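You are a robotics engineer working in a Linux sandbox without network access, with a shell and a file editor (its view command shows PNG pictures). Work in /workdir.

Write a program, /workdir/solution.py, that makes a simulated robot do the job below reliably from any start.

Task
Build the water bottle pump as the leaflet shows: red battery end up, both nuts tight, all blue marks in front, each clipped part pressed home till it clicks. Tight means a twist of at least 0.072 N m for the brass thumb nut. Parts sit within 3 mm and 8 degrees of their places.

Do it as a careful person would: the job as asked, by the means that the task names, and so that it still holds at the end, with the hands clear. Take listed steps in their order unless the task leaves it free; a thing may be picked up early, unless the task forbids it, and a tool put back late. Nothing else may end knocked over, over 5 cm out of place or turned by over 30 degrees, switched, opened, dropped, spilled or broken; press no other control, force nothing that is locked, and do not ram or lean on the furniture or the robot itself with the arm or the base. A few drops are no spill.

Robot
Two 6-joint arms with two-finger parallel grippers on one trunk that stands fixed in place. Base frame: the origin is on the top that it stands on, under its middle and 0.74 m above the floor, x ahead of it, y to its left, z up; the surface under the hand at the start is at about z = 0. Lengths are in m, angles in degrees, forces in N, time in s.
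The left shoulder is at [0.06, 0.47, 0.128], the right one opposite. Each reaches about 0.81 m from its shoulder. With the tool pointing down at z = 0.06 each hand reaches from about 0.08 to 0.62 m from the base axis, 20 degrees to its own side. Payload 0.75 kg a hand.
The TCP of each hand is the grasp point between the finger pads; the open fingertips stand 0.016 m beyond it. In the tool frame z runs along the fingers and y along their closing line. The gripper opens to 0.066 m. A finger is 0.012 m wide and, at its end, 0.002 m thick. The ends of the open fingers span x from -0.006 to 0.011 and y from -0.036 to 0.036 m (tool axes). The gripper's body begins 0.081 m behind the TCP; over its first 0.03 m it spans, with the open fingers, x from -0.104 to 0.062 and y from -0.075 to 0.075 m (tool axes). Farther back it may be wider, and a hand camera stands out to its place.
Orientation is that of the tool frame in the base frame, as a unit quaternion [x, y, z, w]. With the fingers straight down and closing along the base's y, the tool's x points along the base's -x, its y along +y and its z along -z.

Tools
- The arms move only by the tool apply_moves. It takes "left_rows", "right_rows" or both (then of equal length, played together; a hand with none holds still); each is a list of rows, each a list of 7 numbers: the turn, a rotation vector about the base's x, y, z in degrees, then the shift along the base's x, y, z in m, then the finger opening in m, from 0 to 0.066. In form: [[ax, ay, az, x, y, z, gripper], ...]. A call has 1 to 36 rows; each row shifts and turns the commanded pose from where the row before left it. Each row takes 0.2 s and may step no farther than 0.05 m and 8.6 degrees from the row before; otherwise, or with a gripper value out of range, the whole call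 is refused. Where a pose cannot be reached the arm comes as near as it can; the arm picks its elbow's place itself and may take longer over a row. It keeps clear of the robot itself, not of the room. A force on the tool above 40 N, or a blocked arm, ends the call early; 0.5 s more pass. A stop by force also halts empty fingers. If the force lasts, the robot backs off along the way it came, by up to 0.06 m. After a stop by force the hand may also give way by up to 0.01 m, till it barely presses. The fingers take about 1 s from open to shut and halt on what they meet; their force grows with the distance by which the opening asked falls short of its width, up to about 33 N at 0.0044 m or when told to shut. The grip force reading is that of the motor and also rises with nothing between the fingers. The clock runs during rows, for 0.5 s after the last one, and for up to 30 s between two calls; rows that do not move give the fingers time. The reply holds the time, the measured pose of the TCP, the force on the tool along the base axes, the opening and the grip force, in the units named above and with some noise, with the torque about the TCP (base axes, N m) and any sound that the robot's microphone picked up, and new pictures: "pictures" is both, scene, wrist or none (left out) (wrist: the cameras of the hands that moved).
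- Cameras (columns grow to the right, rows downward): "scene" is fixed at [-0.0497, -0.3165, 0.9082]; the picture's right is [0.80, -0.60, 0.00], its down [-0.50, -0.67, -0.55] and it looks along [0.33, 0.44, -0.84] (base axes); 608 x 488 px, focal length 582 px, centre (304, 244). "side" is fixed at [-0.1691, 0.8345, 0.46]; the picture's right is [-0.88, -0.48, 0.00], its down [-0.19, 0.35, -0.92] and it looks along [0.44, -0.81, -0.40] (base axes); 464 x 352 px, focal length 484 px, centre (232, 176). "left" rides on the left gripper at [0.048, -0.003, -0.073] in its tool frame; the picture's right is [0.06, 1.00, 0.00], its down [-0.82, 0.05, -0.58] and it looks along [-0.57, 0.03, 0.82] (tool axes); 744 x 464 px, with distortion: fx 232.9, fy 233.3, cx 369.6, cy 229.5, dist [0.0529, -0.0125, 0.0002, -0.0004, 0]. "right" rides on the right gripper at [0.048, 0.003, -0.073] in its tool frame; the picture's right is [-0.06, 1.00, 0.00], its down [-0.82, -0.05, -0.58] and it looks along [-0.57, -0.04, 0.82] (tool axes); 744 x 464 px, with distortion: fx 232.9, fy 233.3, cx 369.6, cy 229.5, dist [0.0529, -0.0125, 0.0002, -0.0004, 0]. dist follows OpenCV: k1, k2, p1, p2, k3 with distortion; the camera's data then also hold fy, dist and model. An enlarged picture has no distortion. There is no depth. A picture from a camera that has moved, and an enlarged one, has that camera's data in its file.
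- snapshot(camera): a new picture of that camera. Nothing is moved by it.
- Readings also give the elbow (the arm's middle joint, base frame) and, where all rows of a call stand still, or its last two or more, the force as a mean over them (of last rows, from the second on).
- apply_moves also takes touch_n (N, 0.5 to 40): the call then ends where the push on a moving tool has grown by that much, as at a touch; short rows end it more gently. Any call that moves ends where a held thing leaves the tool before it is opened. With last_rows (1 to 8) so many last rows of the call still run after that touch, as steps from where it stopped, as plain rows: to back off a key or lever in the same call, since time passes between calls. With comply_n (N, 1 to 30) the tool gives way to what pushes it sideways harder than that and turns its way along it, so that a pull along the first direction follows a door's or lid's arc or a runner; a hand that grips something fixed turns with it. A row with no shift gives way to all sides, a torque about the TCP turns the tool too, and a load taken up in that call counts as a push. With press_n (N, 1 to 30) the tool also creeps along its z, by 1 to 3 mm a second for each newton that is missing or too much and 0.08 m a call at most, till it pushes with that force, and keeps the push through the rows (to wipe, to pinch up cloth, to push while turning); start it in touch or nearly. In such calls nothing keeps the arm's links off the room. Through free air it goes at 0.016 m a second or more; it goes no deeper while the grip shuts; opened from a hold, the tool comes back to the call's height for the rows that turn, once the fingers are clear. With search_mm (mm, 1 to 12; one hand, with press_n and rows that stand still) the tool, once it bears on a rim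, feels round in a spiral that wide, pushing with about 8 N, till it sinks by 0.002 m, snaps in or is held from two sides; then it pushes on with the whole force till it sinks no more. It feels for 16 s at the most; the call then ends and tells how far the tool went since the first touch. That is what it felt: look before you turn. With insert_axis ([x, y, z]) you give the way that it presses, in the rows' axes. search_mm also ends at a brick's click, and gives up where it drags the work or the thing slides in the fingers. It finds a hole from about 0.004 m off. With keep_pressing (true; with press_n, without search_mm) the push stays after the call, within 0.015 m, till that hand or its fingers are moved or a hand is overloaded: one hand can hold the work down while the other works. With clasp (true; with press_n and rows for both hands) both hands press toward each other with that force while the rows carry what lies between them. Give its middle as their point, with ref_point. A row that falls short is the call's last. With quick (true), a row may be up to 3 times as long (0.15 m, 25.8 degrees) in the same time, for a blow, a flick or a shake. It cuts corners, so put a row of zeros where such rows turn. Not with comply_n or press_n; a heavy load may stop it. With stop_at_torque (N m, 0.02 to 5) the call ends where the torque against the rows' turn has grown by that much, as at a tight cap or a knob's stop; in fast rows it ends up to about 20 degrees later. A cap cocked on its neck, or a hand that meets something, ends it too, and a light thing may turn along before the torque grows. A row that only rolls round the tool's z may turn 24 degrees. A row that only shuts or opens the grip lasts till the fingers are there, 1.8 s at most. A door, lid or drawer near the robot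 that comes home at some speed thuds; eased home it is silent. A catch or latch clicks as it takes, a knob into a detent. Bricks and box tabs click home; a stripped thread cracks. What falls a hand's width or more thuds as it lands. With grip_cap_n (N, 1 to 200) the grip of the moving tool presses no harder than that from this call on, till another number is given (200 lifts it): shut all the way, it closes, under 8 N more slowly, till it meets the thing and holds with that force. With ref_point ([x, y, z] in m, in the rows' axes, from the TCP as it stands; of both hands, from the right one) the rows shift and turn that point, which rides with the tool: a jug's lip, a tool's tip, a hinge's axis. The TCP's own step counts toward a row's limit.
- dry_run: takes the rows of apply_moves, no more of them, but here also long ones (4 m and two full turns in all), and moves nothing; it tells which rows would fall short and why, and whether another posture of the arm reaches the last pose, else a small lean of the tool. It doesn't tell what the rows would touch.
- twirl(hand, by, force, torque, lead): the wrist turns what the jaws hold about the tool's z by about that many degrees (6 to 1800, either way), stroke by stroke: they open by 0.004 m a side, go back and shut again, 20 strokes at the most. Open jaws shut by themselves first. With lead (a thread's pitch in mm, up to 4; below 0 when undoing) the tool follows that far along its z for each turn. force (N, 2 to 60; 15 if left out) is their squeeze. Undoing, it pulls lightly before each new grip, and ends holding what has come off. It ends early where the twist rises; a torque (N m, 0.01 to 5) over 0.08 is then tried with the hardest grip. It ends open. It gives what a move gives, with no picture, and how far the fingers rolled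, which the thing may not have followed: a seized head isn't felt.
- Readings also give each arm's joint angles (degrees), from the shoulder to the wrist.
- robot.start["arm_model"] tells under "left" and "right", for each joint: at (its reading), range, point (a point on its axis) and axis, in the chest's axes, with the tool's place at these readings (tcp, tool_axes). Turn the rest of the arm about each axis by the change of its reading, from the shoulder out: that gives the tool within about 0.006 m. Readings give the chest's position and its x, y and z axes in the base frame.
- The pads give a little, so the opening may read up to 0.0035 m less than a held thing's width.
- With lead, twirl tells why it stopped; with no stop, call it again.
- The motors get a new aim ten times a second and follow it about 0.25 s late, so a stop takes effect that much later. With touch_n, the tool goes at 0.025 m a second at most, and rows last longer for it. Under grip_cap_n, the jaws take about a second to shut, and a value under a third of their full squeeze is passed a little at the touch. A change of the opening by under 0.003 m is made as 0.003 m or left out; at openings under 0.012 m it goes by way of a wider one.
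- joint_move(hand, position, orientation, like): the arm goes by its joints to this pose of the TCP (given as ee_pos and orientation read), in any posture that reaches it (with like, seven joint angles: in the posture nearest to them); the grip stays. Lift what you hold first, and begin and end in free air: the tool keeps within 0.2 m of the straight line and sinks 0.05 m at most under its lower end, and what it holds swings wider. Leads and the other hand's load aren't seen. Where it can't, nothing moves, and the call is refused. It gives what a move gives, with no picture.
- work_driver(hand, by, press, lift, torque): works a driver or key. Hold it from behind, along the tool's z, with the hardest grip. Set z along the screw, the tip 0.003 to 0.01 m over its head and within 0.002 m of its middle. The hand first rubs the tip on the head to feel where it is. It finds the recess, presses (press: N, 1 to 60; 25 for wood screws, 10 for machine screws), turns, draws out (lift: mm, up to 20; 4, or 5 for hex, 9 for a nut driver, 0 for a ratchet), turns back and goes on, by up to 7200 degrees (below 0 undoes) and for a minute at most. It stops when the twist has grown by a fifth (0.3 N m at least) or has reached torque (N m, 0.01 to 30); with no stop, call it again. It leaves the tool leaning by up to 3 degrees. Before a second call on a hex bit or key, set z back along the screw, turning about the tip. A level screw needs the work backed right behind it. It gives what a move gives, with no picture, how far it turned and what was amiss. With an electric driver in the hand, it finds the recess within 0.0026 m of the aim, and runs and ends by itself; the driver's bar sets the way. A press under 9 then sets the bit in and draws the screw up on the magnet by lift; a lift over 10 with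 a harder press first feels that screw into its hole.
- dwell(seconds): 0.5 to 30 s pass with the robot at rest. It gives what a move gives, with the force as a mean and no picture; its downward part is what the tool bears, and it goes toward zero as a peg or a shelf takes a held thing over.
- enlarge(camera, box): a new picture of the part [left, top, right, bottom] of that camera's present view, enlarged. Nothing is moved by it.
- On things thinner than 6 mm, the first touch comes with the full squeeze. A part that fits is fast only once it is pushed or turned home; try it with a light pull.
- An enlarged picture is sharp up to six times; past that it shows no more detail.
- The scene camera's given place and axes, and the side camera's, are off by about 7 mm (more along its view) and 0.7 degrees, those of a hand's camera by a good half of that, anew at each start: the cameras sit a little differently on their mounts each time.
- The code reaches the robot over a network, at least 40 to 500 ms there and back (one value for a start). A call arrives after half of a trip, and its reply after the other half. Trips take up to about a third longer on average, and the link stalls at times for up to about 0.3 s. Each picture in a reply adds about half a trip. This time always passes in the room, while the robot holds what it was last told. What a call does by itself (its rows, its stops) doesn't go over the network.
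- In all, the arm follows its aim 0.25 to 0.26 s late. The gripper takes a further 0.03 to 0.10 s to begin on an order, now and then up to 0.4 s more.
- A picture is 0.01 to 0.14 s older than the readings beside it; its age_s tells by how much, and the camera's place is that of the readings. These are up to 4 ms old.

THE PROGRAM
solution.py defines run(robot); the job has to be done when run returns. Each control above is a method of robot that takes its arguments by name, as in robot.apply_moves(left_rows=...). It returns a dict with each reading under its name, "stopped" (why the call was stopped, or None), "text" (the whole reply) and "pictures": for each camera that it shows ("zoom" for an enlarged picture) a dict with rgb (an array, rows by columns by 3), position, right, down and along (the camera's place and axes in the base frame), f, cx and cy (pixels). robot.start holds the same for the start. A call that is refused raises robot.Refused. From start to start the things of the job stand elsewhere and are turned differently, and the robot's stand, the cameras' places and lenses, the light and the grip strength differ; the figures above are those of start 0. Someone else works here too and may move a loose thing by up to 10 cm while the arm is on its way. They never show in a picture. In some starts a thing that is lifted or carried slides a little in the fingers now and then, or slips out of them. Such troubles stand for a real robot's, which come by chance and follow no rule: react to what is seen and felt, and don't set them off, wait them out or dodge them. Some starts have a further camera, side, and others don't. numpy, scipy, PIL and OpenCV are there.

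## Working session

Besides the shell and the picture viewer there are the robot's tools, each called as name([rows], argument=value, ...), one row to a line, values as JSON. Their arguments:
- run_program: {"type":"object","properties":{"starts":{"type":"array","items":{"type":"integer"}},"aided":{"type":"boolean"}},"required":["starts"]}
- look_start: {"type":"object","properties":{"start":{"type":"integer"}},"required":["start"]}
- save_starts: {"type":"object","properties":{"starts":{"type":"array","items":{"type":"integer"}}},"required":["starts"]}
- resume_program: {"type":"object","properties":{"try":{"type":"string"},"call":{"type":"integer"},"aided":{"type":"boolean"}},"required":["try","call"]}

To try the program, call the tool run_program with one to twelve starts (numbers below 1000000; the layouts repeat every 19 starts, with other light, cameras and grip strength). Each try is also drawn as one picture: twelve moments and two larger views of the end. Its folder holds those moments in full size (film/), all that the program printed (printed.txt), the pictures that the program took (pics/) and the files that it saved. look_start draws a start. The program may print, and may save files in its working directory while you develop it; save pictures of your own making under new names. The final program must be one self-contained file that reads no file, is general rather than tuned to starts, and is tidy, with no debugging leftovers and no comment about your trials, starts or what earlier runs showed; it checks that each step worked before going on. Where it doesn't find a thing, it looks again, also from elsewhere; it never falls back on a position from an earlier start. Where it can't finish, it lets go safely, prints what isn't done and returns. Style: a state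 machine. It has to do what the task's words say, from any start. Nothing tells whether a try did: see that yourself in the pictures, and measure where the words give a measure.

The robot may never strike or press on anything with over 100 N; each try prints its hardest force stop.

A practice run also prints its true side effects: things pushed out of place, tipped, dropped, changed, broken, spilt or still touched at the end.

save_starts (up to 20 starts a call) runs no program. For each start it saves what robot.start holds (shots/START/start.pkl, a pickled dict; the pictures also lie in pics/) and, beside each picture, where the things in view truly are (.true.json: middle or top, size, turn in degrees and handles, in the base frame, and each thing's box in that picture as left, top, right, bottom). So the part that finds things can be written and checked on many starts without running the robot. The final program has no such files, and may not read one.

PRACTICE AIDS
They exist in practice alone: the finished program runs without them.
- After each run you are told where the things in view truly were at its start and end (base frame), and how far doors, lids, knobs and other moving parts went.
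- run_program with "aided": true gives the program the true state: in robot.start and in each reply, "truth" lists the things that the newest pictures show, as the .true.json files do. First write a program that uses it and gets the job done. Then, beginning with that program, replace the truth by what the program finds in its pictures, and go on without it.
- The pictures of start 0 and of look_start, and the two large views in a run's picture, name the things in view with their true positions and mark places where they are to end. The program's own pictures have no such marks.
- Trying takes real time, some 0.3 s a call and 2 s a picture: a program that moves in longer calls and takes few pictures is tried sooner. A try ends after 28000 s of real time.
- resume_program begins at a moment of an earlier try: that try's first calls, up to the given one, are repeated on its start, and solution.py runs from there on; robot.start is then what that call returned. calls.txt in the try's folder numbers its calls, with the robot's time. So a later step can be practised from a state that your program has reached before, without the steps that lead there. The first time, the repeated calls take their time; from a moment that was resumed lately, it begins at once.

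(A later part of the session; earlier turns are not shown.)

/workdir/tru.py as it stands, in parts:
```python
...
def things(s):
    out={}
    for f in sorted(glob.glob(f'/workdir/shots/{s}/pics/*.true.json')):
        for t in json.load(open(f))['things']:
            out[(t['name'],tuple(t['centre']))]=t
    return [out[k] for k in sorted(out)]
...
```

```bash
cd /workdir && cat src/a_geom.py src/b_shapes.py
```

```text
import itertools
from dataclasses import dataclass, field

import cv2
import numpy as np
from scipy.spatial.transform import Rotation

MM = 0.001
DEG = np.pi / 180
EX, EY, EZ = np.eye(3)


# ---------------------------------------------------------------------------
# Geometry: poses are 4 x 4 matrices, twists are [turn, shift]
# ---------------------------------------------------------------------------

def norm(v):
    return np.sqrt((np.asarray(v) ** 2).sum(-1))


def unit(v):
    return v / np.maximum(norm(v), 1e-12)[..., None]


def rot(vector):
    return cv2.Rodrigues(np.asarray(vector, float))[0]


def rotvec(matrix):
    return Rotation.from_matrix(matrix[..., :3, :3]).as_rotvec()


def pose(R=None, p=(0, 0, 0)):
    T = np.eye(4)
    if R is not None:
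        T[:3, :3] = R
    T[:3, 3] = p
    return T


def shift(x=0.0, y=0.0, z=0.0):
    return pose(None, (x, y, z))


def turn(axis, degrees):
    return pose(rot(np.asarray(axis) * degrees * DEG))


def inv(T):
    return np.linalg.inv(T)


def apply(T, points):
    return np.asarray(points) @ T[:3, :3].T + T[:3, 3]


def nudged(T, twist):
    """T turned about its own origin and shifted, both along the outer axes."""
    return pose(rot(twist[:3]) @ T[:3, :3], T[:3, 3] + twist[3:])


def twist_between(A, B):
    return np.r_[rotvec(B[:3, :3] @ A[:3, :3].T), B[:3, 3] - A[:3, 3]]


def swing(a, b):
    """The shortest rotation that takes direction a to direction b."""
    axis = np.cross(a, b)
    if norm(axis) < 1e-9:
        return np.eye(3) if a @ b > 0 else rot(np.pi * unit(np.cross(a, EX + 0.3 * EY)))
    return rot(unit(axis) * np.arctan2(norm(axis), a @ b))


def angle(a, b):
    return np.arctan2(norm(np.cross(a, b)), np.dot(a, b))


def wrap(a):
    return (a + np.pi) % (2 * np.pi) - np.pi


class Chain:
    """Kinematics of one arm: waist, shoulder, elbow and a three-axis wrist."""

    JOINTS = [0, 1, 3, 4, 5, 6]

    def __init__(self, model, chest):
        at = np.array(model["at"])[self.JOINTS] * DEG
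        points = np.array(model["point"])[self.JOINTS] + chest
        axes = np.array(model["axis"])[self.JOINTS]
        self.shoulder, elbow, wrist = points[1], points[2], points[4]
        tcp = np.array(model["tcp"]) + chest
        self.upper, self.fore, self.hand = norm(elbow - self.shoulder), norm(wrist - elbow), norm(tcp - wrist)
        self.signs = np.sign([axes[0, 2], 1, 1, axes[3] @ (wrist - elbow), 1, axes[5] @ (tcp - wrist)])
        self.limits = np.sort(np.array(model["range"])[self.JOINTS] * DEG * self.signs[:, None], axis=1)
        rise = elbow - self.shoulder
        self.crook = np.arctan2(rise @ np.cross(axes[1], EZ), rise[2]) - at[1]

    def from_reading(self, angles):
        return np.array(angles)[self.JOINTS] * DEG * self.signs

    def to_reading(self, q):
        return np.insert(q * self.signs / DEG, 2, 0.0).tolist()

    def links(self, q):
        """The tool's pose, and a point on and the direction of each joint's axis."""
        R1 = rot(EZ * q[0])
        R3 = R1 @ rot(EY * (q[1] + q[2]))
        R4 = R3 @ rot(EZ * q[3])
        R6 = R4 @ rot(EY * q[4]) @ rot(EZ * q[5])
        elbow = self.shoulder + self.upper * (R1 @ rot(EY * (q[1] + self.crook)))[:, 2]
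        wrist = elbow + self.fore * R3[:, 2]
        points = np.array([self.shoulder, self.shoulder, elbow, wrist, wrist, wrist])
        axes = np.array([EZ, R1[:, 1], R1[:, 1], R3[:, 2], R4[:, 1], R6[:, 2]])
        return pose(R6, wrist + self.hand * R6[:, 2]), points, axes

    def forward(self, q):
        return self.links(q)[0]

    def jacobian(self, q):
        T, points, axes = self.links(q)
        return np.vstack([axes.T, np.cross(axes, T[:3, 3] - points).T])

    def inverse(self, T):
        """Joint angles for one tool pose or many, and how far (rad) they are from a limit."""
        R = T[..., :3, :3]
        w = T[..., :3, 3] - self.hand * R[..., 2] - self.shoulder
        reach = norm(w)
        q0 = np.arctan2(w[..., 1], w[..., 0])
        cosine = (reach ** 2 - self.upper ** 2 - self.fore ** 2) / (2 * self.upper * self.fore)
        bend = np.arccos(np.clip(cosine, -1, 1))
        lean = (np.arccos(w[..., 2] / reach)
                - np.arctan2(self.fore * np.sin(bend), self.upper + self.fore * np.cos(bend)))
        forearm = Rotation.from_euler("ZY", np.stack([q0, lean + bend], -1).reshape(-1, 2)).as_matrix()
        W = np.swapaxes(forearm.reshape(R.shape), -1, -2) @ R
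        q = np.stack([q0, lean - self.crook, bend + self.crook, np.arctan2(W[..., 1, 2], W[..., 0, 2]),
                      np.arccos(np.clip(W[..., 2, 2], -1, 1)), np.arctan2(W[..., 2, 1], -W[..., 2, 0])], -1)
        room = np.minimum(q - self.limits[:, 0], self.limits[:, 1] - q).min(-1)
        return q, np.minimum(room, np.minimum(bend, q[..., 4]) - 12 * DEG)


# ---------------------------------------------------------------------------
# Shapes: they give the edges to look for and the distances to keep
# ---------------------------------------------------------------------------

CORE = -999.0


def spaced(length, step):
    """Fractions that divide a length into pieces of about one step."""
    count = max(1, round(length / step))
    return (np.arange(count) + 0.5) / count


class Solid:
    """A profile of (radius, height) corners in mm, swept round a rectangle of half sizes `half`.

    The profile runs anticlockwise; the radius CORE fills the middle.  `paint` names the colour of
    all faces, or of each face in turn."""

    def __init__(self, profile, paint, half=(0, 0), at=(0, 0, 0), step=1.0, rims=True):
        self.corners = np.array([complex(*corner) for corner in profile]) * MM
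        self.half, self.step = np.array(half) * MM, step * MM
        self.at = at if np.shape(at) == (4, 4) else pose(None, np.array(at) * MM)
        self.back = inv(self.at)
        sides = np.roll(self.corners, -1) - self.corners
        self.lengths = np.abs(sides)
        self.ways = sides / self.lengths
        self.normals = -1j * self.ways
        self.real = self.corners.real > 0.5 * CORE * MM
        self.paint = np.resize(paint.split(), len(profile))
        extent = self.half + self.corners.real.max()
        self.box = apply(self.at, list(itertools.product(
            (-extent[0], extent[0]), (-extent[1], extent[1]), (self.corners.imag.min(), self.corners.imag.max()))))
        self.hubs = self.half * np.array([[1, 1], [-1, 1], [-1, -1], [1, -1]])
        self.rims = np.concatenate([self.rim(i) for i in np.flatnonzero(self.real)], axis=1)
        if not rims:
            self.rims = self.rims[:, :0]

    def loop(self, corner, step):
        """Points round the solid at one place of the profile, with their level outward directions."""
        feet, outward = [], []
        for k in range(4):
            if corner.real > 0:
                turns = (k + spaced(corner.real * np.pi / 2, step)) * np.pi / 2
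                feet.append(np.tile(self.hubs[k], (len(turns), 1)))
                outward.append(turns)
            side = self.hubs[(k + 1) % 4] - self.hubs[k]
            if norm(side) > 0:
                inset = max(0.0, -corner.real)
                along = inset + spaced(norm(side) - 2 * inset, step) * (norm(side) - 2 * inset)
                feet.append(self.hubs[k] + np.outer(along, unit(side)))
                outward.append(np.full(len(along), (k + 1) * np.pi / 2))
        feet, turns = np.vstack(feet), np.concatenate(outward)
        outward = np.column_stack([np.cos(turns), np.sin(turns), 0 * turns])
        return np.column_stack([feet, np.full(len(feet), corner.imag)]) + corner.real * outward, outward

    def rim(self, i):
        """Points, tangents and the two faces' normals along the edge at corner i."""
        points, outward = self.loop(self.corners[i], self.step)
        faces = [n.real * outward + n.imag * EZ for n in (self.normals[i - 1], self.normals[i])]
        return np.array([points, np.cross(EZ, outward), *faces])

    def outline(self, eye):
        """The same along the lines where a curved face turns away from the eye."""
        lines = []
        for i in np.flatnonzero(self.real & np.roll(self.real, -1) & (self.normals.real > 0.2)):
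            if self.lengths[i] < 0.9 * self.step:
                continue
            start, n = self.corners[i], self.normals[i]
            along = start + spaced(self.lengths[i], self.step) * self.lengths[i] * self.ways[i]
            for k, hub in enumerate(self.hubs):
                if start.real == 0:
                    pairs = [(k * np.pi / 2, (k + 1) * np.pi / 2)]
                else:
                    sight = complex(*(eye[:2] - hub))
                    cosine = (start.real - n.imag * (eye[2] - start.imag) / n.real) / (abs(sight) + 1e-9)
                    turns = np.angle(sight) + np.array([-1, 1]) * np.arccos(np.clip(cosine, -1, 1))
                    pairs = [(t, t) for t in turns if abs(cosine) < 1 and int(t // (np.pi / 2)) % 4 == k]
                for pair in pairs:
                    out = [np.array([np.cos(t), np.sin(t), 0]) for t in pair]
                    points = np.r_[hub, 0] + np.outer(along.real, out[0]) + np.outer(along.imag, EZ)
                    rest = [self.ways[i].real * out[0] + self.ways[i].imag * EZ]
                    rest += [n.real * o + n.imag * EZ for o in out]
                    lines.append(np.array([points, *(np.broadcast_to(v, points.shape) for v in rest)]))
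        return lines

    def edges(self, eye):
        """Points, tangents and outward directions of the edges that face the eye."""
        eye = apply(self.back, eye)
        points, tangents, first, second = np.concatenate([self.rims, *self.outline(eye)], axis=1)
        sight = unit(eye - points)
        facing = np.maximum((sight * first).sum(1), (sight * second).sum(1)) > -1e-6
        R = self.at[:3, :3]
        return np.array([apply(self.at, points), tangents @ R.T, unit(first + second) @ R.T])[:, facing]

    def skin(self, step):
        """Points spread over the faces, with their normals and paints."""
        inner = -self.half.min()
        for i in np.flatnonzero(self.real | np.roll(self.real, -1)):
            start, end = (complex(max(c.real, inner), c.imag) for c in np.roll(self.corners, -i)[:2])
            if abs(end - start) > 1.4 * MM:
                for t in spaced(abs(end - start), step):
                    points, outward = self.loop(start + t * (end - start), step)
                    normals = self.normals[i].real * outward + self.normals[i].imag * EZ
                    yield apply(self.at, points), normals @ self.at[:3, :3].T, np.full(len(points), self.paint[i])

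    def distance(self, points):
        points = apply(self.back, points)
        x, y = np.abs(points[:, 0]) - self.half[0], np.abs(points[:, 1]) - self.half[1]
        radius = np.hypot(np.maximum(x, 0), np.maximum(y, 0)) + np.minimum(np.maximum(x, y), 0)
        local = ((radius + 1j * points[:, 2])[:, None] - self.corners) * self.ways.conj()
        gaps = np.abs(local - np.clip(local.real, 0, self.lengths))
        nearest = np.arange(len(points)), gaps.argmin(1)
        return np.where(local.imag[nearest] > 1e-9, -1, 1) * gaps[nearest]


def block(size, at, paint, step=1.0):
    """A box of `size` whose underside has its middle at `at`, in mm."""
    return Solid([(CORE, 0), (0, 0), (0, size[2]), (CORE, size[2])], paint, (size[0] / 2, size[1] / 2), at, step)


def filled(profile, paint, **options):
    return Solid([(CORE, profile[0][1]), *profile, (CORE, profile[-1][1])], paint, **options)


def bar(start, end, radius, paint, rims=False):
    start, end = np.array(start, float), np.array(end, float)
    at = pose(swing(EZ, unit(end - start)), start * MM)
    return filled([(radius, 0), (radius, norm(end - start))], paint, at=at, rims=rims)


class Shape:
    def __init__(self, *solids):
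        self.solids = solids
        box = np.vstack([solid.box for solid in solids])
        self.low, self.high = box.min(0), box.max(0)
        self.middle, self.radius = (self.low + self.high) / 2, norm(self.high - self.low) / 2
        skin = [patch for solid in solids for patch in solid.skin(max(2.5 * MM, self.radius / 14))]
        self.points, self.normals, self.paints = (np.concatenate(column) for column in zip(*skin))
        self.hull = np.vstack([self.points, *(apply(solid.at, solid.rims[0, ::3]) for solid in solids)])

    def edges(self, eye):
        return np.concatenate([solid.edges(eye) for solid in self.solids], axis=1)

    def distance(self, points, far=0.02):
        """Signed distance; beyond `far` it is only a lower bound."""
        gaps = norm(np.maximum(np.maximum(self.low - points, points - self.high), 0))
        near = gaps < far
        if near.any():
            gaps[near] = np.min([solid.distance(points[near]) for solid in self.solids], axis=0)
        return gaps

    def hides(self, points, eye):
        """Which points cannot be seen from the eye because of this shape."""
        rays = unit(eye - points) + 1e-12
        crossings = np.array([self.low - points, self.high - points]) / rays
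        travelled = np.maximum(crossings.min(0).max(1), 0.0) + 0.1 * MM
        end = np.minimum(crossings.max(0).min(1), norm(eye - points))
        hidden = np.zeros(len(points), bool)
        live = np.flatnonzero(travelled < end)
        for k in range(24):
            if len(live) == 0:
                break
            gaps = self.distance(points[live] + travelled[live, None] * rays[live])
            hidden[live] = gaps < 0
            travelled[live] += gaps + (0.4 + 0.12 * k) * MM
            live = live[(gaps >= 0) & (travelled[live] < end[live])]
        return hidden


@dataclass(eq=False)
class Body:
    shape: Shape
    T: np.ndarray

    @property
    def middle(self):
        return apply(self.T, self.shape.middle)

    def distance(self, points, far=0.02):
        return self.shape.distance((points - self.T[:3, 3]) @ self.T[:3, :3], far)

    def hides(self, points, eye):
        back = inv(self.T)
        return self.shape.hides(apply(back, points), apply(back, eye))
```

```bash
cd /workdir && cat src/c_parts.py src/d_vision.py bundle.py
```

```text
# ---------------------------------------------------------------------------
# The kit's parts, in mm, each upright as it sits in the pump with its front toward -x
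# ---------------------------------------------------------------------------

OVAL = (0, 18)
BASE = Shape(
    filled([(28.55, 22.5), (28.55, 33), (25.4, 33), (25.4, 36.3), (23.3, 39)], "pale", half=OVAL, step=2),
    Solid([(8.05, 39), (12.4, 39), (12.4, 44.85), (9.35, 45), (8.05, 42.7)], "pale", at=(0, 11, 0)),
    Solid([(9.4, 39), (12.1, 39), (12.1, 52.9), (10.7, 53), (9.4, 50.7)], "dark", at=(0, -15.5, 0)),
    *(filled([(1.98, 39), (1.98, 115.5)], "steel", at=(0, y, 0), rims=False) for y in (-34, 34)))
VALVE = Shape(filled([(7.5, 0), (7.5, 11), (3, 16)], "red"))
BATTERY = Shape(filled([(9, 0), (9, 53), (9, 64)], "blue blue red red red"), filled([(4, 64), (4, 65)], "steel"))
HEAD = Shape(Solid([(8, 0), (13, 0), (13, 9.5), (13, 12.5), (13, 21.5), (12.5, 22), (5, 22), (5, 12), (8, 12)],
                   "cream cream dark cream cream cream cream cream cream"))
MOTOR = Shape(filled([(4, 0), (4, 7)], "brass"), filled([(12, 7), (12, 35), (12, 39)], "steel steel dark dark dark"))
SPACER = Shape(Solid([(2.6, 0), (6, 0), (6, 66.5), (5.5, 67), (2.6, 67)], "white"))
NUT = Shape(Solid([(2.3, 0), (7.3, 0), (7.3, 9.3), (6.7, 10), (2.3, 10)], "brass"))
RING = Shape(Solid([(9, 0), (15, 0), (15, 7.5), (14.5, 8), (9, 8)], "sky"))
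KEY = Shape(filled([(3.5, 0), (3.5, 7)], "steel"), filled([(12, 7), (12, 14)], "steel"))
SHELL = Shape(Solid([(26.5, 0), (28.5, 0), (28.5, 94), (26.5, 94)], "black", half=OVAL, step=2))
LID = Shape(
    filled([(24, 0), (26, 2), (26, 6), (28.5, 6), (28.5, 17), (26.5, 19)], "dark", half=OVAL, step=2),
    Solid([(4, 19), (8, 19), (8, 26.5), (7.5, 27), (4, 27)], "white", at=(0, -15, 0)),
    Solid([(4, 19), (7, 19), (7, 26), (5.5, 26), (4, 24.5)], "steel", at=(0, 26, 0)))
SPOUT = Shape(
    filled([(2.5, 0), (3.5, 1.5), (3.5, 8)], "steel"), filled([(7.5, 8), (7.5, 25)], "black"),
    bar((0, 0, 25), (0, 0, 40), 3.5, "steel"), bar((0, 0, 40), (0, 9, 49), 3.5, "steel"),
    bar((0, 9, 49), (0, 62, 49), 3.5, "steel"), bar((0, 62, 49), (0, 70, 42), 3.5, "steel"),
    bar((0, 70, 42), (0, 70, 27), 3.5, "steel"))
CIRCUIT = Shape(
    block((22, 80, 1.6), (0, 0, 0), "green"), block((40, 44, 1.6), (0, 0, 0), "green"),
    block((14, 14, 9), (0, 0, 1.6), "black"), block((8, 12, 0.6), (-16, 0, 4.6), "blue"),
    filled([(3, 10.6), (3, 11)], "red"),
    *(Solid([(3, 0), (3.01, 0), (3.01, 1.6), (3, 1.6)], "green", at=(0, y, 0)) for y in (-32, 32)))
BOARD = Shape(
    block((270, 620, 9), (0, 0, 0), "board", step=6),
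    Solid([(10, 9), (13, 9), (13, 21), (10, 21)], "dark", at=(-15, 100, 0), step=2))


# ---------------------------------------------------------------------------
# Vision: shapes are fitted to the edges in pictures
# ---------------------------------------------------------------------------

def camera_pose(picture):
    axes = np.column_stack([picture["right"], picture["down"], picture["along"]])
    return pose(Rotation.from_matrix(axes).as_matrix(), picture["position"])


def sample(image, pixels):
    """Bilinear samples at pixels given as column + i row; zero outside the image."""
    flat = np.asarray(pixels, np.complex64).ravel()
    padded = np.resize(flat, (-(-len(flat) // 256), 256))
    values = cv2.remap(image, padded.view(np.float32).reshape(-1, 256, 2), None, cv2.INTER_LINEAR)
    return values.reshape(padded.size, -1)[:len(flat)].reshape(np.shape(pixels) + image.shape[2:])


def response(field_, pixels, normals):
    """How strongly an edge field shows an edge across the given normals."""
    values, doubled = sample(field_, pixels), normals * normals
    return values[..., 0] * doubled.real + values[..., 1] * doubled.imag


class View:
    """A picture without distortion, the pose T of its camera and its field of colour edges.

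    Pixels are complex numbers.  The field holds each edge's strength at twice its angle."""

    def __init__(self, picture, T, masks=()):
        self.rgb, self.T, self.f = picture["rgb"], T, picture["f"]
        self.centre = complex(picture["cx"], picture["cy"]) - (0.5 + 0.5j)
        self.clear = np.ones(self.rgb.shape[:2], np.float32)
        self.clear[:3], self.clear[-3:], self.clear[:, :3], self.clear[:, -3:] = 0, 0, 0, 0
        for corners in masks:
            pixels = self.project(corners)
            outline = np.clip(np.column_stack([pixels.real, pixels.imag]), -3e4, 3e4).astype(np.int32)
            cv2.fillConvexPoly(self.clear, cv2.convexHull(outline), 0)
        tones = cv2.GaussianBlur(np.sqrt(self.rgb.astype(np.float32) + 12), (0, 0), 0.9)
        gx, gy = cv2.Scharr(tones, -1, 1, 0, scale=1 / 32), cv2.Scharr(tones, -1, 0, 1, scale=1 / 32)
        total = np.ones((1, 3), np.float32)
        self.field = cv2.merge([cv2.transform(gx * gx - gy * gy, total), cv2.transform(2 * gx * gy, total)])
        strength = cv2.magnitude(self.field[..., 0], self.field[..., 1])
        self.noise = 8 * np.median(strength[::5, ::5]) + 0.004
        self.levels = {0: self.field * (self.clear / (strength + 2 * self.noise))[..., None]}

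    @property
    def eye(self):
        return self.T[:3, 3]

    def blurred(self, sigma):
        sigma = round(sigma)
        if sigma not in self.levels:
            self.levels[sigma] = cv2.GaussianBlur(self.levels[0], (0, 0), sigma) * np.float32(np.hypot(1, sigma / 2))
        return self.levels[sigma]

    def local(self, points):
        return (points - self.eye) @ self.T[:3, :3]

    def project(self, points):
        local = self.local(points)
        return self.centre + self.f * (local[..., 0] + 1j * local[..., 1]) / np.maximum(local[..., 2], 0.004)

    def scale(self, points):
        """Pixels per metre at the points."""
        return self.f / np.maximum(self.local(points)[..., 2], 0.004)

    def trace(self, points, tangents):
        """Pixels of edge points and the unit normals of the edges in the picture."""
        pixels = self.project(points)
        along = self.project(points + 0.1 * MM * tangents) - pixels
        return pixels, 1j * along / (np.abs(along) + 1e-12)

    def shows(self, points):
        return sample(self.clear, self.project(points)) > 0.99

    def nearest_edges(self, pixels, normals, spread):
        """For each point the offset along its normal of the likeliest edge, and that edge's clarity."""
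        reach = int(2.5 * np.max(spread)) + 2
        offsets = np.arange(-reach, reach + 1.0)
        line = pixels[:, None] + offsets * normals[:, None]
        strength = np.sqrt(np.maximum(response(self.field, line, normals[:, None]), 0))
        left, middle, right = strength[:, :-2], strength[:, 1:-1], strength[:, 2:]
        clarity = (middle >= left) * (middle > right) * middle ** 2 / (middle ** 2 + self.noise)
        merit = clarity * middle ** 0.25 * np.exp(-0.5 * (offsets[1:-1] / spread[:, None]) ** 2)
        best = np.arange(len(pixels)), merit.argmax(1)
        curve = np.maximum(2 * middle[best] - left[best] - right[best], 1e-9)
        return offsets[1:-1][best[1]] + np.clip(0.5 * (right[best] - left[best]) / curve, -1, 1), clarity[best]


def unhidden(view, points, outward, bodies):
    keep = np.ones(len(points), bool)
    for body in bodies:
        keep[keep] = ~body.hides((points + 0.25 * MM * outward)[keep], view.eye)
    return keep


def visible_edges(view, bodies, others=(), most=500, border=60):
    """Points and tangents of the bodies' edges that the view should show."""
    found = []
    for body in bodies:
        points, tangents, outward = body.shape.edges(apply(inv(body.T), view.eye))
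        found.append([apply(body.T, points), tangents @ body.T[:3, :3].T, outward @ body.T[:3, :3].T])
    edges = np.concatenate(found, axis=1)
    pixels, (height, width) = view.project(edges[0]), view.clear.shape
    inside = (np.abs(pixels.real - width / 2) < width / 2 + border) & (np.abs(pixels.imag - height / 2) < height / 2 + border)
    across = norm(np.cross(edges[1], unit(edges[0] - view.eye)))
    edges = edges[:, inside & (across > np.arange(len(across)) * 0.618 % 1)]
    if edges.shape[1] > 2 * most:
        edges = edges[:, np.linspace(0, edges.shape[1] - 1, 2 * most).astype(int)]
    return edges[:2, unhidden(view, edges[0], edges[2], [*bodies, *others])]


def spread_of(turns, shifts, axes=np.eye(3), lever=np.zeros(3)):
    """Covariance of a twist from deviations (degrees, mm) along `axes`, turning about a point at -lever."""
    basis = np.zeros((6, 6))
    basis[:3, :3] = axes * turns * DEG
    basis[3:, 3:] = axes * shifts * MM
    basis[3:, :3] = np.cross(basis[:3, :3].T, lever).T
    return basis @ basis.T


@dataclass
class Fit:
    T: np.ndarray
    score: float
    count: int
    spread: np.ndarray


def refine(sights, start, prior, spread, widths=(1.5, 1.2, 0.8, 0.5, 0.3, 0.2)):
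    """Robust least squares for the pose of edges; sights are (view, points, tangents) in the edges' frame."""
    T, stiffness = start, inv(spread)
    result = Fit(T, 0.0, 0, spread)
    for width in widths:
        H, g = stiffness.copy(), stiffness @ twist_between(T, prior)
        agreement = []
        for view, points, tangents in sights:
            if len(points) == 0:
                continue
            points, tangents = apply(T, points), tangents @ T[:3, :3].T
            shown = view.shows(points)
            if not shown.any():
                continue
            points = points[shown]
            pixels, normals = view.trace(points, tangents[shown])
            scale = view.scale(points)
            search = np.clip(width * MM * scale, 0.8 + 1.5 * width, 14)
            offsets, clarity = view.nearest_edges(pixels, normals, search)
            radial = -((pixels - view.centre) * normals.conj()).real / view.f
            pull = scale[:, None] * np.column_stack([normals.real, normals.imag, radial]) @ view.T[:3, :3].T
            J = np.hstack([np.cross(points - T[:3, 3], pull), pull])
            weights = clarity / (1 + (offsets / search) ** 2) ** 2 / (1 + (0.25 * MM * scale) ** 2)
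            H += J.T @ (weights[:, None] * J)
            g += J.T @ (weights * offsets)
            agreement.append(clarity * np.exp(-0.5 * offsets ** 2 / (0.6 + (0.1 * MM * scale) ** 2)))
        if not agreement:
            return Fit(T, 0.0, 0, spread)
        T = nudged(T, np.linalg.solve(H, g))
        agreement = np.concatenate(agreement)
        result = Fit(T, agreement.sum() / (len(agreement) + 8), len(agreement), inv(H))
    return result


def best_shifts(view, points, tangents, reach):
    """Scores and shifts across the line of sight, up to `reach`, that lay edges well onto the picture."""
    thin = max(1, len(points) // 130)
    points, tangents = points[::thin], tangents[::thin]
    pixels, normals = view.trace(points, tangents)
    scale = np.median(view.scale(points))
    pitch = max(1.5, reach * scale / 14)
    steps = np.arange(-14, 15) * pitch
    steps = steps[np.abs(steps) <= reach * scale + pitch]
    grid = steps + 1j * steps[:, None]
    scores = response(view.blurred(0.6 * pitch), pixels + grid[..., None], normals).mean(-1).astype(np.float32)
    peaks = (scores == cv2.dilate(scores, np.ones((3, 3)))) & (scores > 0.6 * scores.max())
    return [(score, view.T[:3, :2] @ [move.real, move.imag] / scale) for score, move in zip(scores[peaks], grid[peaks])]


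def scattered(spread, count):
    """Twists drawn from a covariance, the first of them zero."""
    draws = np.random.default_rng(count).normal(size=(count, 6))
    draws[0] = 0
    return draws @ np.linalg.cholesky(spread).T


def fit_bodies(views, bodies, frame, spread, reach, others=(), tries=3, guesses=1):
    """Fit the pose of a frame that carries the bodies; they may lie `reach` off in the first view."""
    def sights_at(T):
        moved, back = [Body(body.shape, T @ inv(frame) @ body.T) for body in bodies], inv(T)
        edges = [visible_edges(view, moved, others) for view in views]
        return [(view, apply(back, e[0]), e[1] @ T[:3, :3]) for view, e in zip(views, edges)]

    sights = sights_at(frame)
    view, points, tangents = sights[0]
    starts = []
    if reach > 0 and len(points) > 8:
        middle = points.mean(0)
        ray = unit(apply(frame, middle) - view.eye)
        for twist in scattered(spread, guesses):
            T = nudged(frame, twist)
            aside = apply(frame, middle) - apply(T, middle)
            T = shift(*(aside - ray * (aside @ ray))) @ T
            starts += [(score, shift(*move) @ T)
                       for score, move in best_shifts(view, apply(T, points), tangents @ T[:3, :3].T, reach)]
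    starts = [T for _, T in sorted(starts, key=lambda start: -start[0])[:tries]] or [frame]
    best = max((refine(sights, T, frame, spread) for T in starts), key=lambda fit: fit.score)
    return refine(sights_at(best.T), best.T, frame, spread, widths=(0.6, 0.3, 0.2, 0.15, 0.15))
from dev import *
from scipy.spatial import cKDTree
class Params(dict):
    def __call__(s,k,v): return s.setdefault(k,float(v))
def rows(view,T,shape,pert,eps,others=(),width=0.3):
    """returns Jpose,Jparam,offsets,weights"""
    b=Body(shape,T);pts,tan=visible_edges(view,[b],others,most=700)
    k=view.shows(pts) if len(pts) else np.zeros(0,bool);pts,tan=pts[k],tan[k]
    if len(pts)<10: return None
    px,n=view.trace(pts,tan);sc=view.scale(pts);search=np.clip(width*MM*sc,1.1,14)
    off,cl=view.nearest_edges(px,n,search)
    radial=-((px-view.centre)*n.conj()).real/view.f
    pull=sc[:,None]*np.column_stack([n.real,n.imag,radial])@view.T[:3,:3].T
    J=np.hstack([np.cross(pts-T[:3,3],pull),pull])
    w=cl/(1+(off/search)**2)**2/(1+(0.25*MM*sc)**2)
    loc=apply(inv(T),pts);eye=apply(inv(T),view.eye);K=[]
    for sh in pert:
        E=sh.edges(eye)[0];d,i=cKDTree(E).query(loc);D=(E[i]-loc)/eps;D[d>4*eps*MM]=0
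        K.append(((D@T[:3,:3].T)*pull).sum(1))
    return J,np.array(K).T,off,w
def bundle(make,groups,iters=6,P=None,widths=(1,.7,.5,.3,.2,.15,.15,.15,.15,.15,.15,.15),minscore=0.3):
    """groups: list of dict(views,T,prior,spread,others)"""
    P=P if P is not None else Params();shape=make(P);keys=list(P);eps=1e-3
    for it in range(iters):
        shape=make(P);pert=[]
        for k in keys:
            Q=Params(P);Q[k]+=eps;pert.append(make(Q))
        H=np.eye(len(keys))*3.;g=np.zeros(len(keys));sc=[];back=[]
        for G in groups:
            sights=[]
            for v in G['views']:
                e=visible_edges(v,[Body(shape,G['T'])],G.get('others',()));sights.append((v,apply(inv(G['T']),e[0]),e[1]@G['T'][:3,:3]))
            f=refine(sights,G['T'],G['prior'],G['spread'],widths=(widths[it],)*3);G['T']=f.T;G['score']=f.score;sc.append(f.score)
            if f.score<minscore: continue
            r=[x for x in (rows(v,f.T,shape,pert,eps,G.get('others',()),widths[it]) for v in G['views']) if x]
            if not r: continue
            J,K,o,w=(np.concatenate(c) for c in zip(*r))
            A=inv(J.T@(w[:,None]*J)+inv(G['spread']));B=J.T@(w[:,None]*K);gj=J.T@(w*o)+inv(G['spread'])@twist_between(f.T,G['prior'])
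            H+=K.T@(w[:,None]*K)-B.T@A@B;g+=K.T@(w*o)-B.T@A@gj;back.append((G,A,B,gj))
        d=np.linalg.solve(H,g)
        for G,A,B,gj in back: G['T']=nudged(G['T'],A@(gj-B@d))
        for k,x in zip(keys,d): P[k]+=x
        print(it,'score',np.percentile(sc,[10,50,90]),'step',np.abs(d).max().round(3))
    print(' '.join(f'{k}={P[k]:.2f}' for k in keys))
    return P
def scan(groups,shape,solid,r0,r1,z0,z1,res=0.1,mag=None,minscore=0.4,n=48):
    r,z=np.meshgrid(np.arange(r0,r1,res),np.arange(z1,z0,-res));acc=np.zeros(r.shape);cnt=0
    for G in groups:
        if G['score']<minscore: continue
        T=G['T']@solid.at
        for v in G['views']:
            for t in (np.arange(n)+np.random.rand())*2*np.pi/n:
                o=np.array([np.cos(t),np.sin(t),0]);hub=np.r_[solid.half*np.sign(o[:2]),0]
                c=np.array([[r0,z1],[r[0,-1],z1],[r[0,-1],z[-1,0]],[r0,z[-1,0]]])
                X=apply(T,hub+np.outer(c[:,0],o)*MM+np.outer(c[:,1],EZ)*MM)
                px,nn=v.trace(X,np.tile(T[:3,:3]@np.cross(EZ,o),(4,1)))
                h,w=r.shape
                M=cv2.getPerspectiveTransform(np.float32([[0,0],[w-1,0],[w-1,h-1],[0,h-1]]),np.float32(np.column_stack([px.real,px.imag])))
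                F=cv2.warpPerspective(v.field,M,(w,h),flags=cv2.WARP_INVERSE_MAP|cv2.INTER_LINEAR);d=(nn**2).mean()
                acc+=np.sqrt(np.maximum(F[...,0]*d.real+F[...,1]*d.imag-0.8*np.hypot(F[...,0],F[...,1]),0));cnt+=1
    acc-=cv2.GaussianBlur(acc,(0,0),0.5/res);acc=np.clip(acc/acc.max(),0,1)**0.6
    mag=mag or min(900/r.shape[0],600/r.shape[1])
    im=cv2.cvtColor(cv2.resize((acc*255).astype(np.uint8),None,fx=mag,fy=mag,interpolation=cv2.INTER_CUBIC),cv2.COLOR_GRAY2RGB)
    X=lambda a:int(((a-r0)/res+.5)*mag);Y=lambda a:int(((z1-a)/res+.5)*mag)
    for a in range(int(np.ceil(r0)),int(r1)+1): cv2.line(im,(X(a),0),(X(a),6),(0,255,0));a%2 or cv2.putText(im,str(a),(X(a)-7,18),0,.4,(0,255,0))
    for a in range(int(np.ceil(z0)),int(z1)+1): cv2.line(im,(0,Y(a)),(6,Y(a)),(0,255,0));a%2 or cv2.putText(im,str(a),(8,Y(a)+4),0,.4,(0,255,0))
    for c in solid.corners[solid.real]/MM: cv2.circle(im,(X(c.real),Y(c.imag)),5,(255,0,0),1)
    pk=(acc==cv2.dilate(acc,np.ones((7,7))))&(acc>0.45)
    print('peaks',[(round(float(a),1),round(float(b),1),round(float(c),2)) for a,b,c in sorted(zip(r[pk],z[pk],acc[pk]),key=lambda x:-x[2])[:8]])
    return im
```

```bash
cd /workdir && cat exp/calib.py t2.py t3.py t6.py tru.py; ls runs v
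```

```text
def campose(p):
    return pose(Rotation.from_matrix(np.column_stack([p['right'],p['down'],p['along']])).as_matrix(),p['position'])
def run(robot):
    robot=Rec(robot); s=robot.start
    rng=np.random.default_rng(int(s['left_ee_pos'][0]*1e4))
    tr={t['name']:np.array(t['centre']) for t in s['truth']}
    B=tr['pump base']
    rd=lambda r,h: pose(Rotation.from_quat(r[h+'_orientation']).as_matrix(),r[h+'_ee_pos'])
    C={h:Chain(s['arm_model'][h],np.array(s['chest position'])) for h in ('left','right')}
    cmd={h:rd(s,h) for h in C}; M={h:inv(rd(s,h))@campose(s['pictures'][h]) for h in C}
    st={'r':s}
    def go(h,T,g=0.066,**k):
        q0=C[h].inverse(cmd[h])[0];q1=C[h].inverse(T)[0]
        n=1
        while True:
            P=[cmd[h]]+[C[h].forward(q0+(q1-q0)*i/n) for i in range(1,n)]+[T]
            tw=[twist_between(a,b) for a,b in zip(P,P[1:])]
            if max(max(norm(t[:3])/DEG/8.4,norm(t[3:])/0.048) for t in tw)<1: break
            n+=1
        rows=[[*(t[:3]/DEG),*t[3:],g] for t in tw]+[[0]*6+[g]]
        for i in range(0,len(rows),36): st['r']=robot.apply_moves(**{h+'_rows':rows[i:i+36]},**(k if i+36>=len(rows) else {}))
        if st['r']['stopped']: log('stopped',st['r']['stopped'])
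        cmd[h]=T
    def zoom(c,X,z):
        p=s['pictures'][c]; T=rd(st['r'],c)@M[c] if c in C else campose(p)
        x=apply(inv(T),X);u=x[:2]/x[2]
        if 'dist' in p: r2=u@u; u=u*(1+p['dist'][0]*r2+p['dist'][1]*r2*r2)
        u=u*p['f']+[p['cx'],p['cy']];H,W=p['rgb'].shape[:2];w=W/z;hh=H/z
        l=np.clip(u[0]-w/2,0,W-w);t=np.clip(u[1]-hh/2,0,H-hh)
        robot.enlarge(camera=c,box=[l,t,l+w,t+hh])
    DOWN=np.diag([-1.,1,-1])
    home={'left':pose(rot(EZ*-.3)@DOWN,[.36,.40,.22]),'right':pose(rot(EZ*.3)@DOWN,[.36,-.40,.22])}
    pts=np.array([[x,y,z] for x in(-.104,0,.062) for y in(-.075,0,.075) for z in(-.081,-.15)]+[[0,y,z] for y in(-.04,0,.04) for z in(.016,-.04)])
    def safe(T):
        P=apply(T,pts)
        return P[:,2].min()>0.155 and (P[:,0]-0.53*P[:,2]).max()<0.48
    go('left',home['left']);go('right',home['right'])
    for h in C:
        for g in (0.066,0.03,0.012):
            st['r']=robot.apply_moves(**{h+'_rows':[[0]*6+[g]]},pictures='wrist')
            T=rd(st['r'],h)
            zoom(h,apply(T,[0,0,0.0]),3.2 if g>0.05 else 5)
            if g!=0.012:
                for c in ('scene','side'): zoom(c,apply(T,[0,0,-0.04]),3.5)
        go(h,home[h]); n=0
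        while n<(30 if h=='left' else 20):
            R=rot(np.r_[rng.normal(size=2)*(0.12 if n%2 and h=='left' else 0.5),0])@rot(EZ*rng.uniform(-3.14,3.14))@DOWN
            T=pose(R); Tc=T@M[h]
            d=unit(np.r_[rng.uniform(-.1,.1),rng.uniform(-.55,-.2),1])*rng.uniform(.19,.34)
            T[:3,3]=B-apply(Tc,d)
            q1,room=C[h].inverse(T); q0=C[h].inverse(cmd[h])[0]
            if room<0.08 or (n and np.abs(q1-q0).max()>1.3): continue
            if not all(safe(C[h].forward(q0+(q1-q0)*t)) for t in np.linspace(1,0,10)): continue
            go(h,T,pictures='wrist'); zoom(h,B,norm(d)*13); n+=1
        go(h,shift(z=0.0)@home[h])
    for c in ('scene','side'):
        robot.snapshot(camera=c)
        for k,v in tr.items():
            if k in('pump base','green circuit board','grey pump lid','steel spout','black pump shell','blue battery','pump motor','pump head','silver key','blue lamp ring','red valve','brass thumb nut','white spacer'): zoom(c,v,6)
    log(robot.spent)
from bundle import *
out={}
for run,y in (('5:5',.085),('5:1',.085),('5:4',.035)):
    R=loadp(run);T0=shift(.345,y,.009);C=chains(R[0][2]);cmd={h:rd(R[0][2],h) for h in C};prev={}
    for i,(n,kw,r) in enumerate(R[:127]):
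        if n=='apply_moves':
            for h in C:
                if h+'_rows' in kw: prev[h]=cmd[h]
                for row in kw.get(h+'_rows',[]): cmd[h]=nudged(cmd[h],np.array(row[:6])*([DEG]*3+[1]*3))
        if n=='enlarge' and kw['camera'] in('left','right') and len(R[i-1][1].get(kw['camera']+'_rows',[]))>1:
            h=kw['camera']
            p=r['pictures']['zoom'];v=View(pic(p),camera_pose(p));S=spread_of(2.5,8,lever=T0[:3,3]-v.eye)
            f=fit_bodies([v],[Body(BASE,T0)],T0,S,0.035,tries=8,guesses=40)
            out.setdefault((run,h),[]).append(dict(i=i,score=f.score,n=f.count,read=v.T,true=T0@inv(f.T)@v.T,cmd=cmd[h],prev=prev[h],r=R[i-1][2],spread=f.spread,fT=f.T))
for k,l in out.items(): print(k,np.array([d['score'] for d in l]))
pickle.dump(out,open('v/cal.pkl','wb'))
from dev import *
import copy
from scipy.optimize import least_squares
out=pickle.load(open('v/cal.pkl','rb'));C=chains()
for (run,h),L in out.items():
    c=C[h];L=[d for d in L if d['score']>0.63];T0=shift(.345,.035 if run=='5:4' else .085,.009)
    tw=np.median([twist_between(np.eye(4),inv(rd(d['r'],h))@camera_pose(d['r']['pictures'][h])) for d in L],0);M=nudged(np.eye(4),tw)
    Q=[c.inverse(d['read']@inv(M))[0] for d in L];D=[np.sign(c.inverse(d['cmd'])[0]-c.inverse(d['prev'])[0]) for d in L]
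    def grav(q):
        T,p,a=c.links(q);m=[(0.9,(p[1]+p[2])/2,2),(0.9,(p[2]+p[3])/2,3),(1.0,apply(T,[-0.01,0,-0.11]),6)]
        return sum(np.where(np.arange(6)<k,(np.cross(x-p,-9.81*w*EZ)*a).sum(1),0) for w,x,k in m)
    Gv=[grav(q) for q in Q]
    def res(x,mask,raw=False):
        x=x*mask;r=[];c2=copy.copy(c);c2.upper+=x[36]*MM;c2.fore+=x[37]*MM
        for d,q,s,g in zip(L,Q,D,Gv):
            dq=(x[:6]+x[6:12]*g+x[12:18]*s+x[18:24]*q)*DEG
            T=nudged(T0,x[30:36]*U6)@inv(T0)@c2.forward(q+dq)@nudged(M,x[24:30]*U6)
            Bc=inv(d['true'])@T0;Bc[2,3]*=1+x[38]*0.003
            r.append(twist_between(T@Bc@shift(z=.05),T0@shift(z=.05))/U6)
        return np.array(r) if raw else np.r_[(np.array(r)/([.1]*3+[.2]*3)).ravel(),x/np.r_[[3]*6,[1]*6,[1]*12,[.4]*3,[4]*3,[.3]*3,[2]*9]]
    print(run,h,len(L))
    for name,m in (('+base',[1,1,0,0,1,1,0]),):
        mask=np.repeat(m,6);x=least_squares(res,np.zeros(42),args=(mask,),loss='soft_l1').x
        print('  ',name,res(x,mask,True).std(0),end='')
    print('\n',x[:12],x[24:36])
from bundle import *
def ring(P,k,ri,ro,h,x,y):
    return Solid([(P(k+'i',ri),9),(P(k+'o',ro),9),(P(k+'o',0),P(k+'h',h)),(P(k+'i',0),P(k+'h',0))],'dark',at=(P(k+'x',x),P(k+'y',y),0),step=2)
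def make(P):
    return Shape(block((P('w',270),P('l',620),9),(0,0,0),'board',step=6),
      ring(P,'b',10,13,21,-15,100),ring(P,'m',4.5,12,16,-85,225),ring(P,'k',4.5,11,18,-85,-220),ring(P,'s',4.5,10,18,70,-283),
      block((P('pw',20),P('pd',8),44),(P('px',70),P('py',-243),9),'dark',2),
      *(block((P('rw',32),P('rd',6),12),(70,165+s*P('ry',22),9),'dark',2) for s in(-1,1)),
      *(block((P('cd',8),P('cw',36),P('ch',28)),(20+s*P('cx',33),0,9),'dark',2) for s in(-1,1)),
      filled([(P('nr',36),9),(P('nr',0),P('nh',22))],'dark',at=(20,0,0),step=2))
if __name__=='__main__':
  P=Params();sh=make(P);out=pickle.load(open('v/cal.pkl','rb'));G=[]
  for (run,h),L in out.items():
    R=loadp(run);y=.035 if run=='5:4' else .085
    for d in L:
        if d['score']>0.7:
            v=View(undist(R[d['i']-1][2]['pictures'][h]),d['true']);G.append((v,shift(.325,y)))
  x,y=np.meshgrid(np.arange(.3,-.26,-.0005),np.arange(.48,-.42,-.0005),indexing='ij');ims=[]
  for z in (0.018,):
    A=[]
    for v,T in G[::2]:
        X=apply(T,np.stack([x,y,0*x+z],-1));px=v.project(X)
        a=sample(v.rgb,px);a[(px.imag>180)|(v.local(X)[...,2]<0.1)|(norm(X-v.eye)>.45)]=0;A.append(a)
    A=np.array(A);n=(A[...,1]>0).sum(0);A.sort(0);im=np.take_along_axis(A,(len(A)-1-n//2)[None,...,None],0)[0].copy()
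    px=(.48-sh.hull[:,1])/.0005;py=(.3-sh.hull[:,0])/.0005
    for s in sh.solids:
        for p in apply(s.at,s.rims[0]): cv2.circle(im,(int((.48-p[1])/.0005),int((.3-p[0])/.0005)),0,(255,255,0))
    ims.append(im)
  tile(ims,'v/a.png',1)
import json,glob,sys
def things(s):
    out={}
    for f in sorted(glob.glob(f'/workdir/shots/{s}/pics/*.true.json')):
        for t in json.load(open(f))['things']:
            out[(t['name'],tuple(t['centre']))]=t
    return [out[k] for k in sorted(out)]
if __name__=='__main__':
    for s in sys.argv[1:]:
        print('start',s)
        for t in things(s): print('  ',{k:v for k,v in t.items() if k!='box'})
runs:
002_start0
003_start1
003_start5
003_start9
004_start1
005_start1
005_start4
005_start5
006_start2
006_start3

v:
a.png
b.png
c.png
cal.pkl
sc0.png
sc1.png
sc2.png
```

View /workdir/start0/pics/000_scene.png

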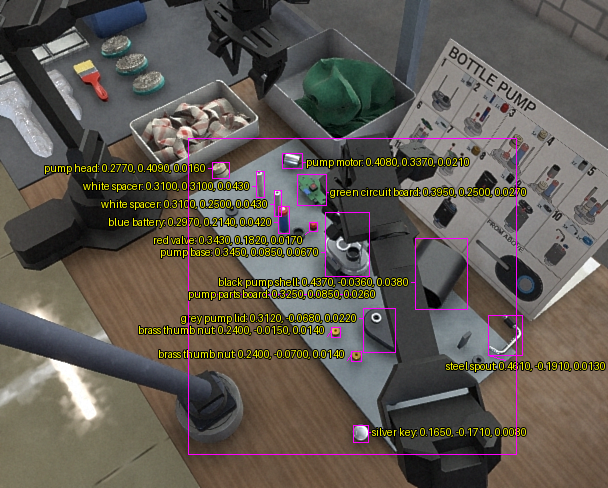

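```bash
cd /workdir && python3 tru.py 0 | cut -c1-330; python3 - <<'E'
from tru import things
for s in range(19):
    T=things(s);o=[]
    for t in T:
        if t['name'] in('pump parts board','white spacer','green circuit board'):continue
        c=t['centre'];o.append(f"{t['name'].split()[-1][:4]}({c[0]*1e3:.0f},{c[1]*1e3:.0f},{c[2]*1e3:.0f})")
    print(s,' '.join(o))
E
```

```text
start 0
   {'name': 'black pump shell', 'centre': [0.437, -0.036, 0.038], 'size': [0.093, 0.057, 0.094], 'yaw': 108.0, 'tilt': 90, 'foot_top_z': [0.009, 0.066]}
   {'name': 'blue battery', 'centre': [0.297, 0.214, 0.042], 'size': [0.018, 0.018, 0.065], 'yaw': 35.0, 'tilt': 0, 'foot_top_z': [0.009, 0.074]}
   {'name': 'blue lamp ring', 'centre': [0.327, -0.161, 0.013], 'size': [0.032, 0.03, 0.008], 'yaw': -132.0, 'tilt': 0, 'foot_top_z': [0.009, 0.017]}
   {'name': 'brass thumb nut', 'centre': [0.24, -0.07, 0.014], 'size': [0.015, 0.015, 0.01], 'yaw': -90.0, 'tilt': 0, 'foot_top_z': [0.009, 0.019]}
   {'name': 'brass thumb nut', 'centre': [0.24, -0.015, 0.014], 'size': [0.015, 0.015, 0.01], 'yaw': -90.0, 'tilt': 0, 'foot_top_z': [0.009, 0.019]}
   {'name': 'green circuit board', 'centre': [0.395, 0.25, 0.027], 'size': [0.08, 0.04, 0.011], 'yaw': -90.0, 'tilt': 0, 'foot_top_z': [0.021, 0.032]}
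   {'name': 'grey pump lid', 'centre': [0.312, -0.068, 0.022], 'size': [0.093, 0.057, 0.027], 'yaw': -74.0, 'tilt': 0, 'foot_top_z': [0.009, 0.036]}
   {'name': 'pump base', 'centre': [0.345, 0.085, 0.067], 'size': [0.093, 0.057, 0.117], 'yaw': -90.0, 'tilt': 0, 'foot_top_z': [0.009, 0.126]}
   {'name': 'pump head', 'centre': [0.277, 0.409, 0.016], 'size': [0.026, 0.026, 0.022], 'yaw': -47.0, 'tilt': 28, 'foot_top_z': [-0.002, 0.033]}
   {'name': 'pump motor', 'centre': [0.408, 0.337, 0.021], 'size': [0.024, 0.024, 0.039], 'yaw': -145.0, 'tilt': 90, 'foot_top_z': [0.006, 0.037]}
   {'name': 'pump parts board', 'centre': [0.325, 0.085, 0.026], 'size': [0.62, 0.27, 0.053], 'yaw': -90.0, 'tilt': 0, 'foot_top_z': [0.0, 0.053]}
   {'name': 'red valve', 'centre': [0.343, 0.182, 0.017], 'size': [0.015, 0.015, 0.016], 'yaw': -21.0, 'tilt': 0, 'foot_top_z': [0.009, 0.025]}
   {'name': 'silver key', 'centre': [0.165, -0.171, 0.008], 'size': [0.024, 0.024, 0.015], 'yaw': 10.0, 'tilt': 0, 'foot_top_z': [0.0, 0.015]}
   {'name': 'steel spout', 'centre': [0.461, -0.191, 0.013], 'size': [0.081, 0.015, 0.053], 'yaw': -1.0, 'tilt': 90, 'foot_top_z': [-0.001, 0.027]}
   {'name': 'white spacer', 'centre': [0.31, 0.25, 0.043], 'size': [0.012, 0.012, 0.067], 'yaw': -90.0, 'tilt': 0, 'foot_top_z': [0.009, 0.076]}
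   {'name': 'white spacer', 'centre': [0.31, 0.31, 0.043], 'size': [0.012, 0.012, 0.067], 'yaw': -90.0, 'tilt': 0, 'foot_top_z': [0.009, 0.076]}
0 shel(437,-36,38) batt(297,214,42) ring(327,-161,13) nut(240,-70,14) nut(240,-15,14) lid(312,-68,22) base(345,85,67) head(277,409,16) moto(408,337,21) valv(343,182,17) key(165,-171,8) spou(461,-191,13)
1 shel(453,46,38) batt(300,205,42) ring(354,-236,9) nut(256,-93,14) nut(269,-51,14) lid(320,-50,22) base(345,85,67) head(203,235,20) moto(422,345,21) valv(258,33,17) key(279,-147,17) spou(465,-122,13)
2 shel(447,-19,38) batt(296,210,42) ring(352,-177,13) nut(238,-114,14) nut(240,-15,14) lid(320,-50,22) base(345,85,67) head(253,183,20) moto(231,431,12) valv(284,89,17) key(167,-127,8) spou(469,-115,11)
3 shel(415,-16,38) batt(328,196,42) ring(146,-161,4) nut(240,-70,14) nut(240,-15,14) t-sh(588,398,48) lid(304,-76,22) head(355,365,20) moto(262,137,21) valv(394,338,17) key(215,-138,17) spou(401,-114,16) towe(291,532,20)
4 shel(435,79,38) batt(300,105,42) ring(346,-314,4) nut(240,-65,14) nut(243,-146,14) lid(320,-100,22) base(345,35,67) head(256,98,20) moto(236,4,21) valv(255,166,17) key(289,-191,17) spou(464,-89,14)
5 shel(404,-34,38) batt(292,212,42) ring(284,-130,13) nut(233,-110,14) nut(248,-44,14) lid(320,-50,22) base(345,85,67) head(246,22,20) moto(284,126,21) valv(363,371,17) key(309,-234,7) spou(434,-143,15)
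6 shel(448,-110,38) batt(334,154,42) ring(185,-221,11) nut(247,-109,14) nut(259,-173,14) lid(320,-100,22) base(345,35,67) head(148,351,11) moto(246,0,21) valv(202,203,17) key(315,-269,17) spou(394,-203,16)
7 shel(456,117,38) batt(290,137,42) ring(323,-301,4) nut(224,-76,14) nut(240,-15,14) lid(320,-50,22) base(345,85,67) head(244,74,20) moto(260,244,21) valv(404,315,17) key(198,-150,17) spou(468,-162,10)
8 shel(442,78,38) batt(310,185,42) ring(329,-284,4) nut(229,-92,14) nut(240,-15,14) lid(320,-50,22) head(212,357,20) moto(263,163,21) valv(338,347,17) key(199,-136,17) spou(442,-95,16) towe(291,532,20) tub(293,530,25)
9 shel(446,-96,38) batt(321,109,42) ring(331,-219,13) nut(240,-65,14) nut(250,-166,14) lid(329,-100,22) base(345,35,67) head(261,5,20) moto(364,132,21) valv(177,250,8) key(315,-297,8) spou(481,-177,11)
10 shel(420,-71,38) batt(310,185,42) ring(102,-135,4) nut(239,-124,14) nut(258,3,14) lid(320,-50,22) base(345,85,67) head(302,380,20) moto(257,386,21) valv(343,157,17) key(277,-150,17) spou(382,-186,16)
11 shel(458,132,38) batt(310,185,42) ring(280,-158,13) nut(225,-123,14) nut(240,-15,14) lid(124,-117,13) base(345,85,67) head(481,248,13) moto(406,359,21) valv(272,296,17) key(306,-243,8) spou(428,-185,15)
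12 shel(433,-130,38) batt(310,135,42) ring(118,-203,4) nut(240,-120,14) nut(240,-65,14) lid(320,-100,22) base(345,35,67) head(163,354,13) moto(208,133,21) valv(278,197,17) key(321,-291,8) spou(385,-215,16)
13 shel(436,-29,38) batt(291,198,42) ring(349,-128,13) nut(251,-122,14) nut(269,-31,14) lid(320,-50,22) head(386,337,20) moto(366,175,21) valv(253,326,17) key(196,-155,17) spou(395,-165,38) towe(291,532,20) tub(293,530,25)
14 shel(414,-25,38) batt(310,185,42) ring(271,-158,13) nut(240,-15,14) nut(246,-109,14) lid(320,-50,22) base(345,85,67) head(254,287,20) moto(274,91,21) valv(250,23,17) key(140,-152,8) spou(439,-140,14)
15 shel(381,-158,56) batt(310,185,42) ring(344,-239,9) nut(247,-82,14) nut(256,-41,14) lid(169,-69,18) base(345,85,67) head(177,267,15) moto(202,203,21) valv(294,128,17) key(256,-167,16) spou(416,94,16)
16 shel(444,83,38) batt(291,173,42) ring(350,-227,12) nut(260,-98,14) nut(264,-18,14) lid(320,-50,22) base(345,85,67) head(140,346,11) moto(270,116,21) valv(362,170,17) key(265,-136,17) spou(469,-97,11)
17 shel(448,23,38) batt(298,159,42) ring(352,-251,13) nut(240,-120,14) nut(240,-65,14) lid(319,-87,22) base(345,35,67) head(364,333,20) moto(248,320,21) valv(446,244,17) key(314,-191,17) spou(435,-90,16)
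18 shel(458,-15,38) batt(310,135,42) ring(316,-284,10) nut(240,-120,14) nut(240,-65,14) lid(332,-149,22) base(345,35,67) head(284,51,20) moto(195,182,21) valv(264,114,17) key(204,-176,17) spou(439,-129,16)
```

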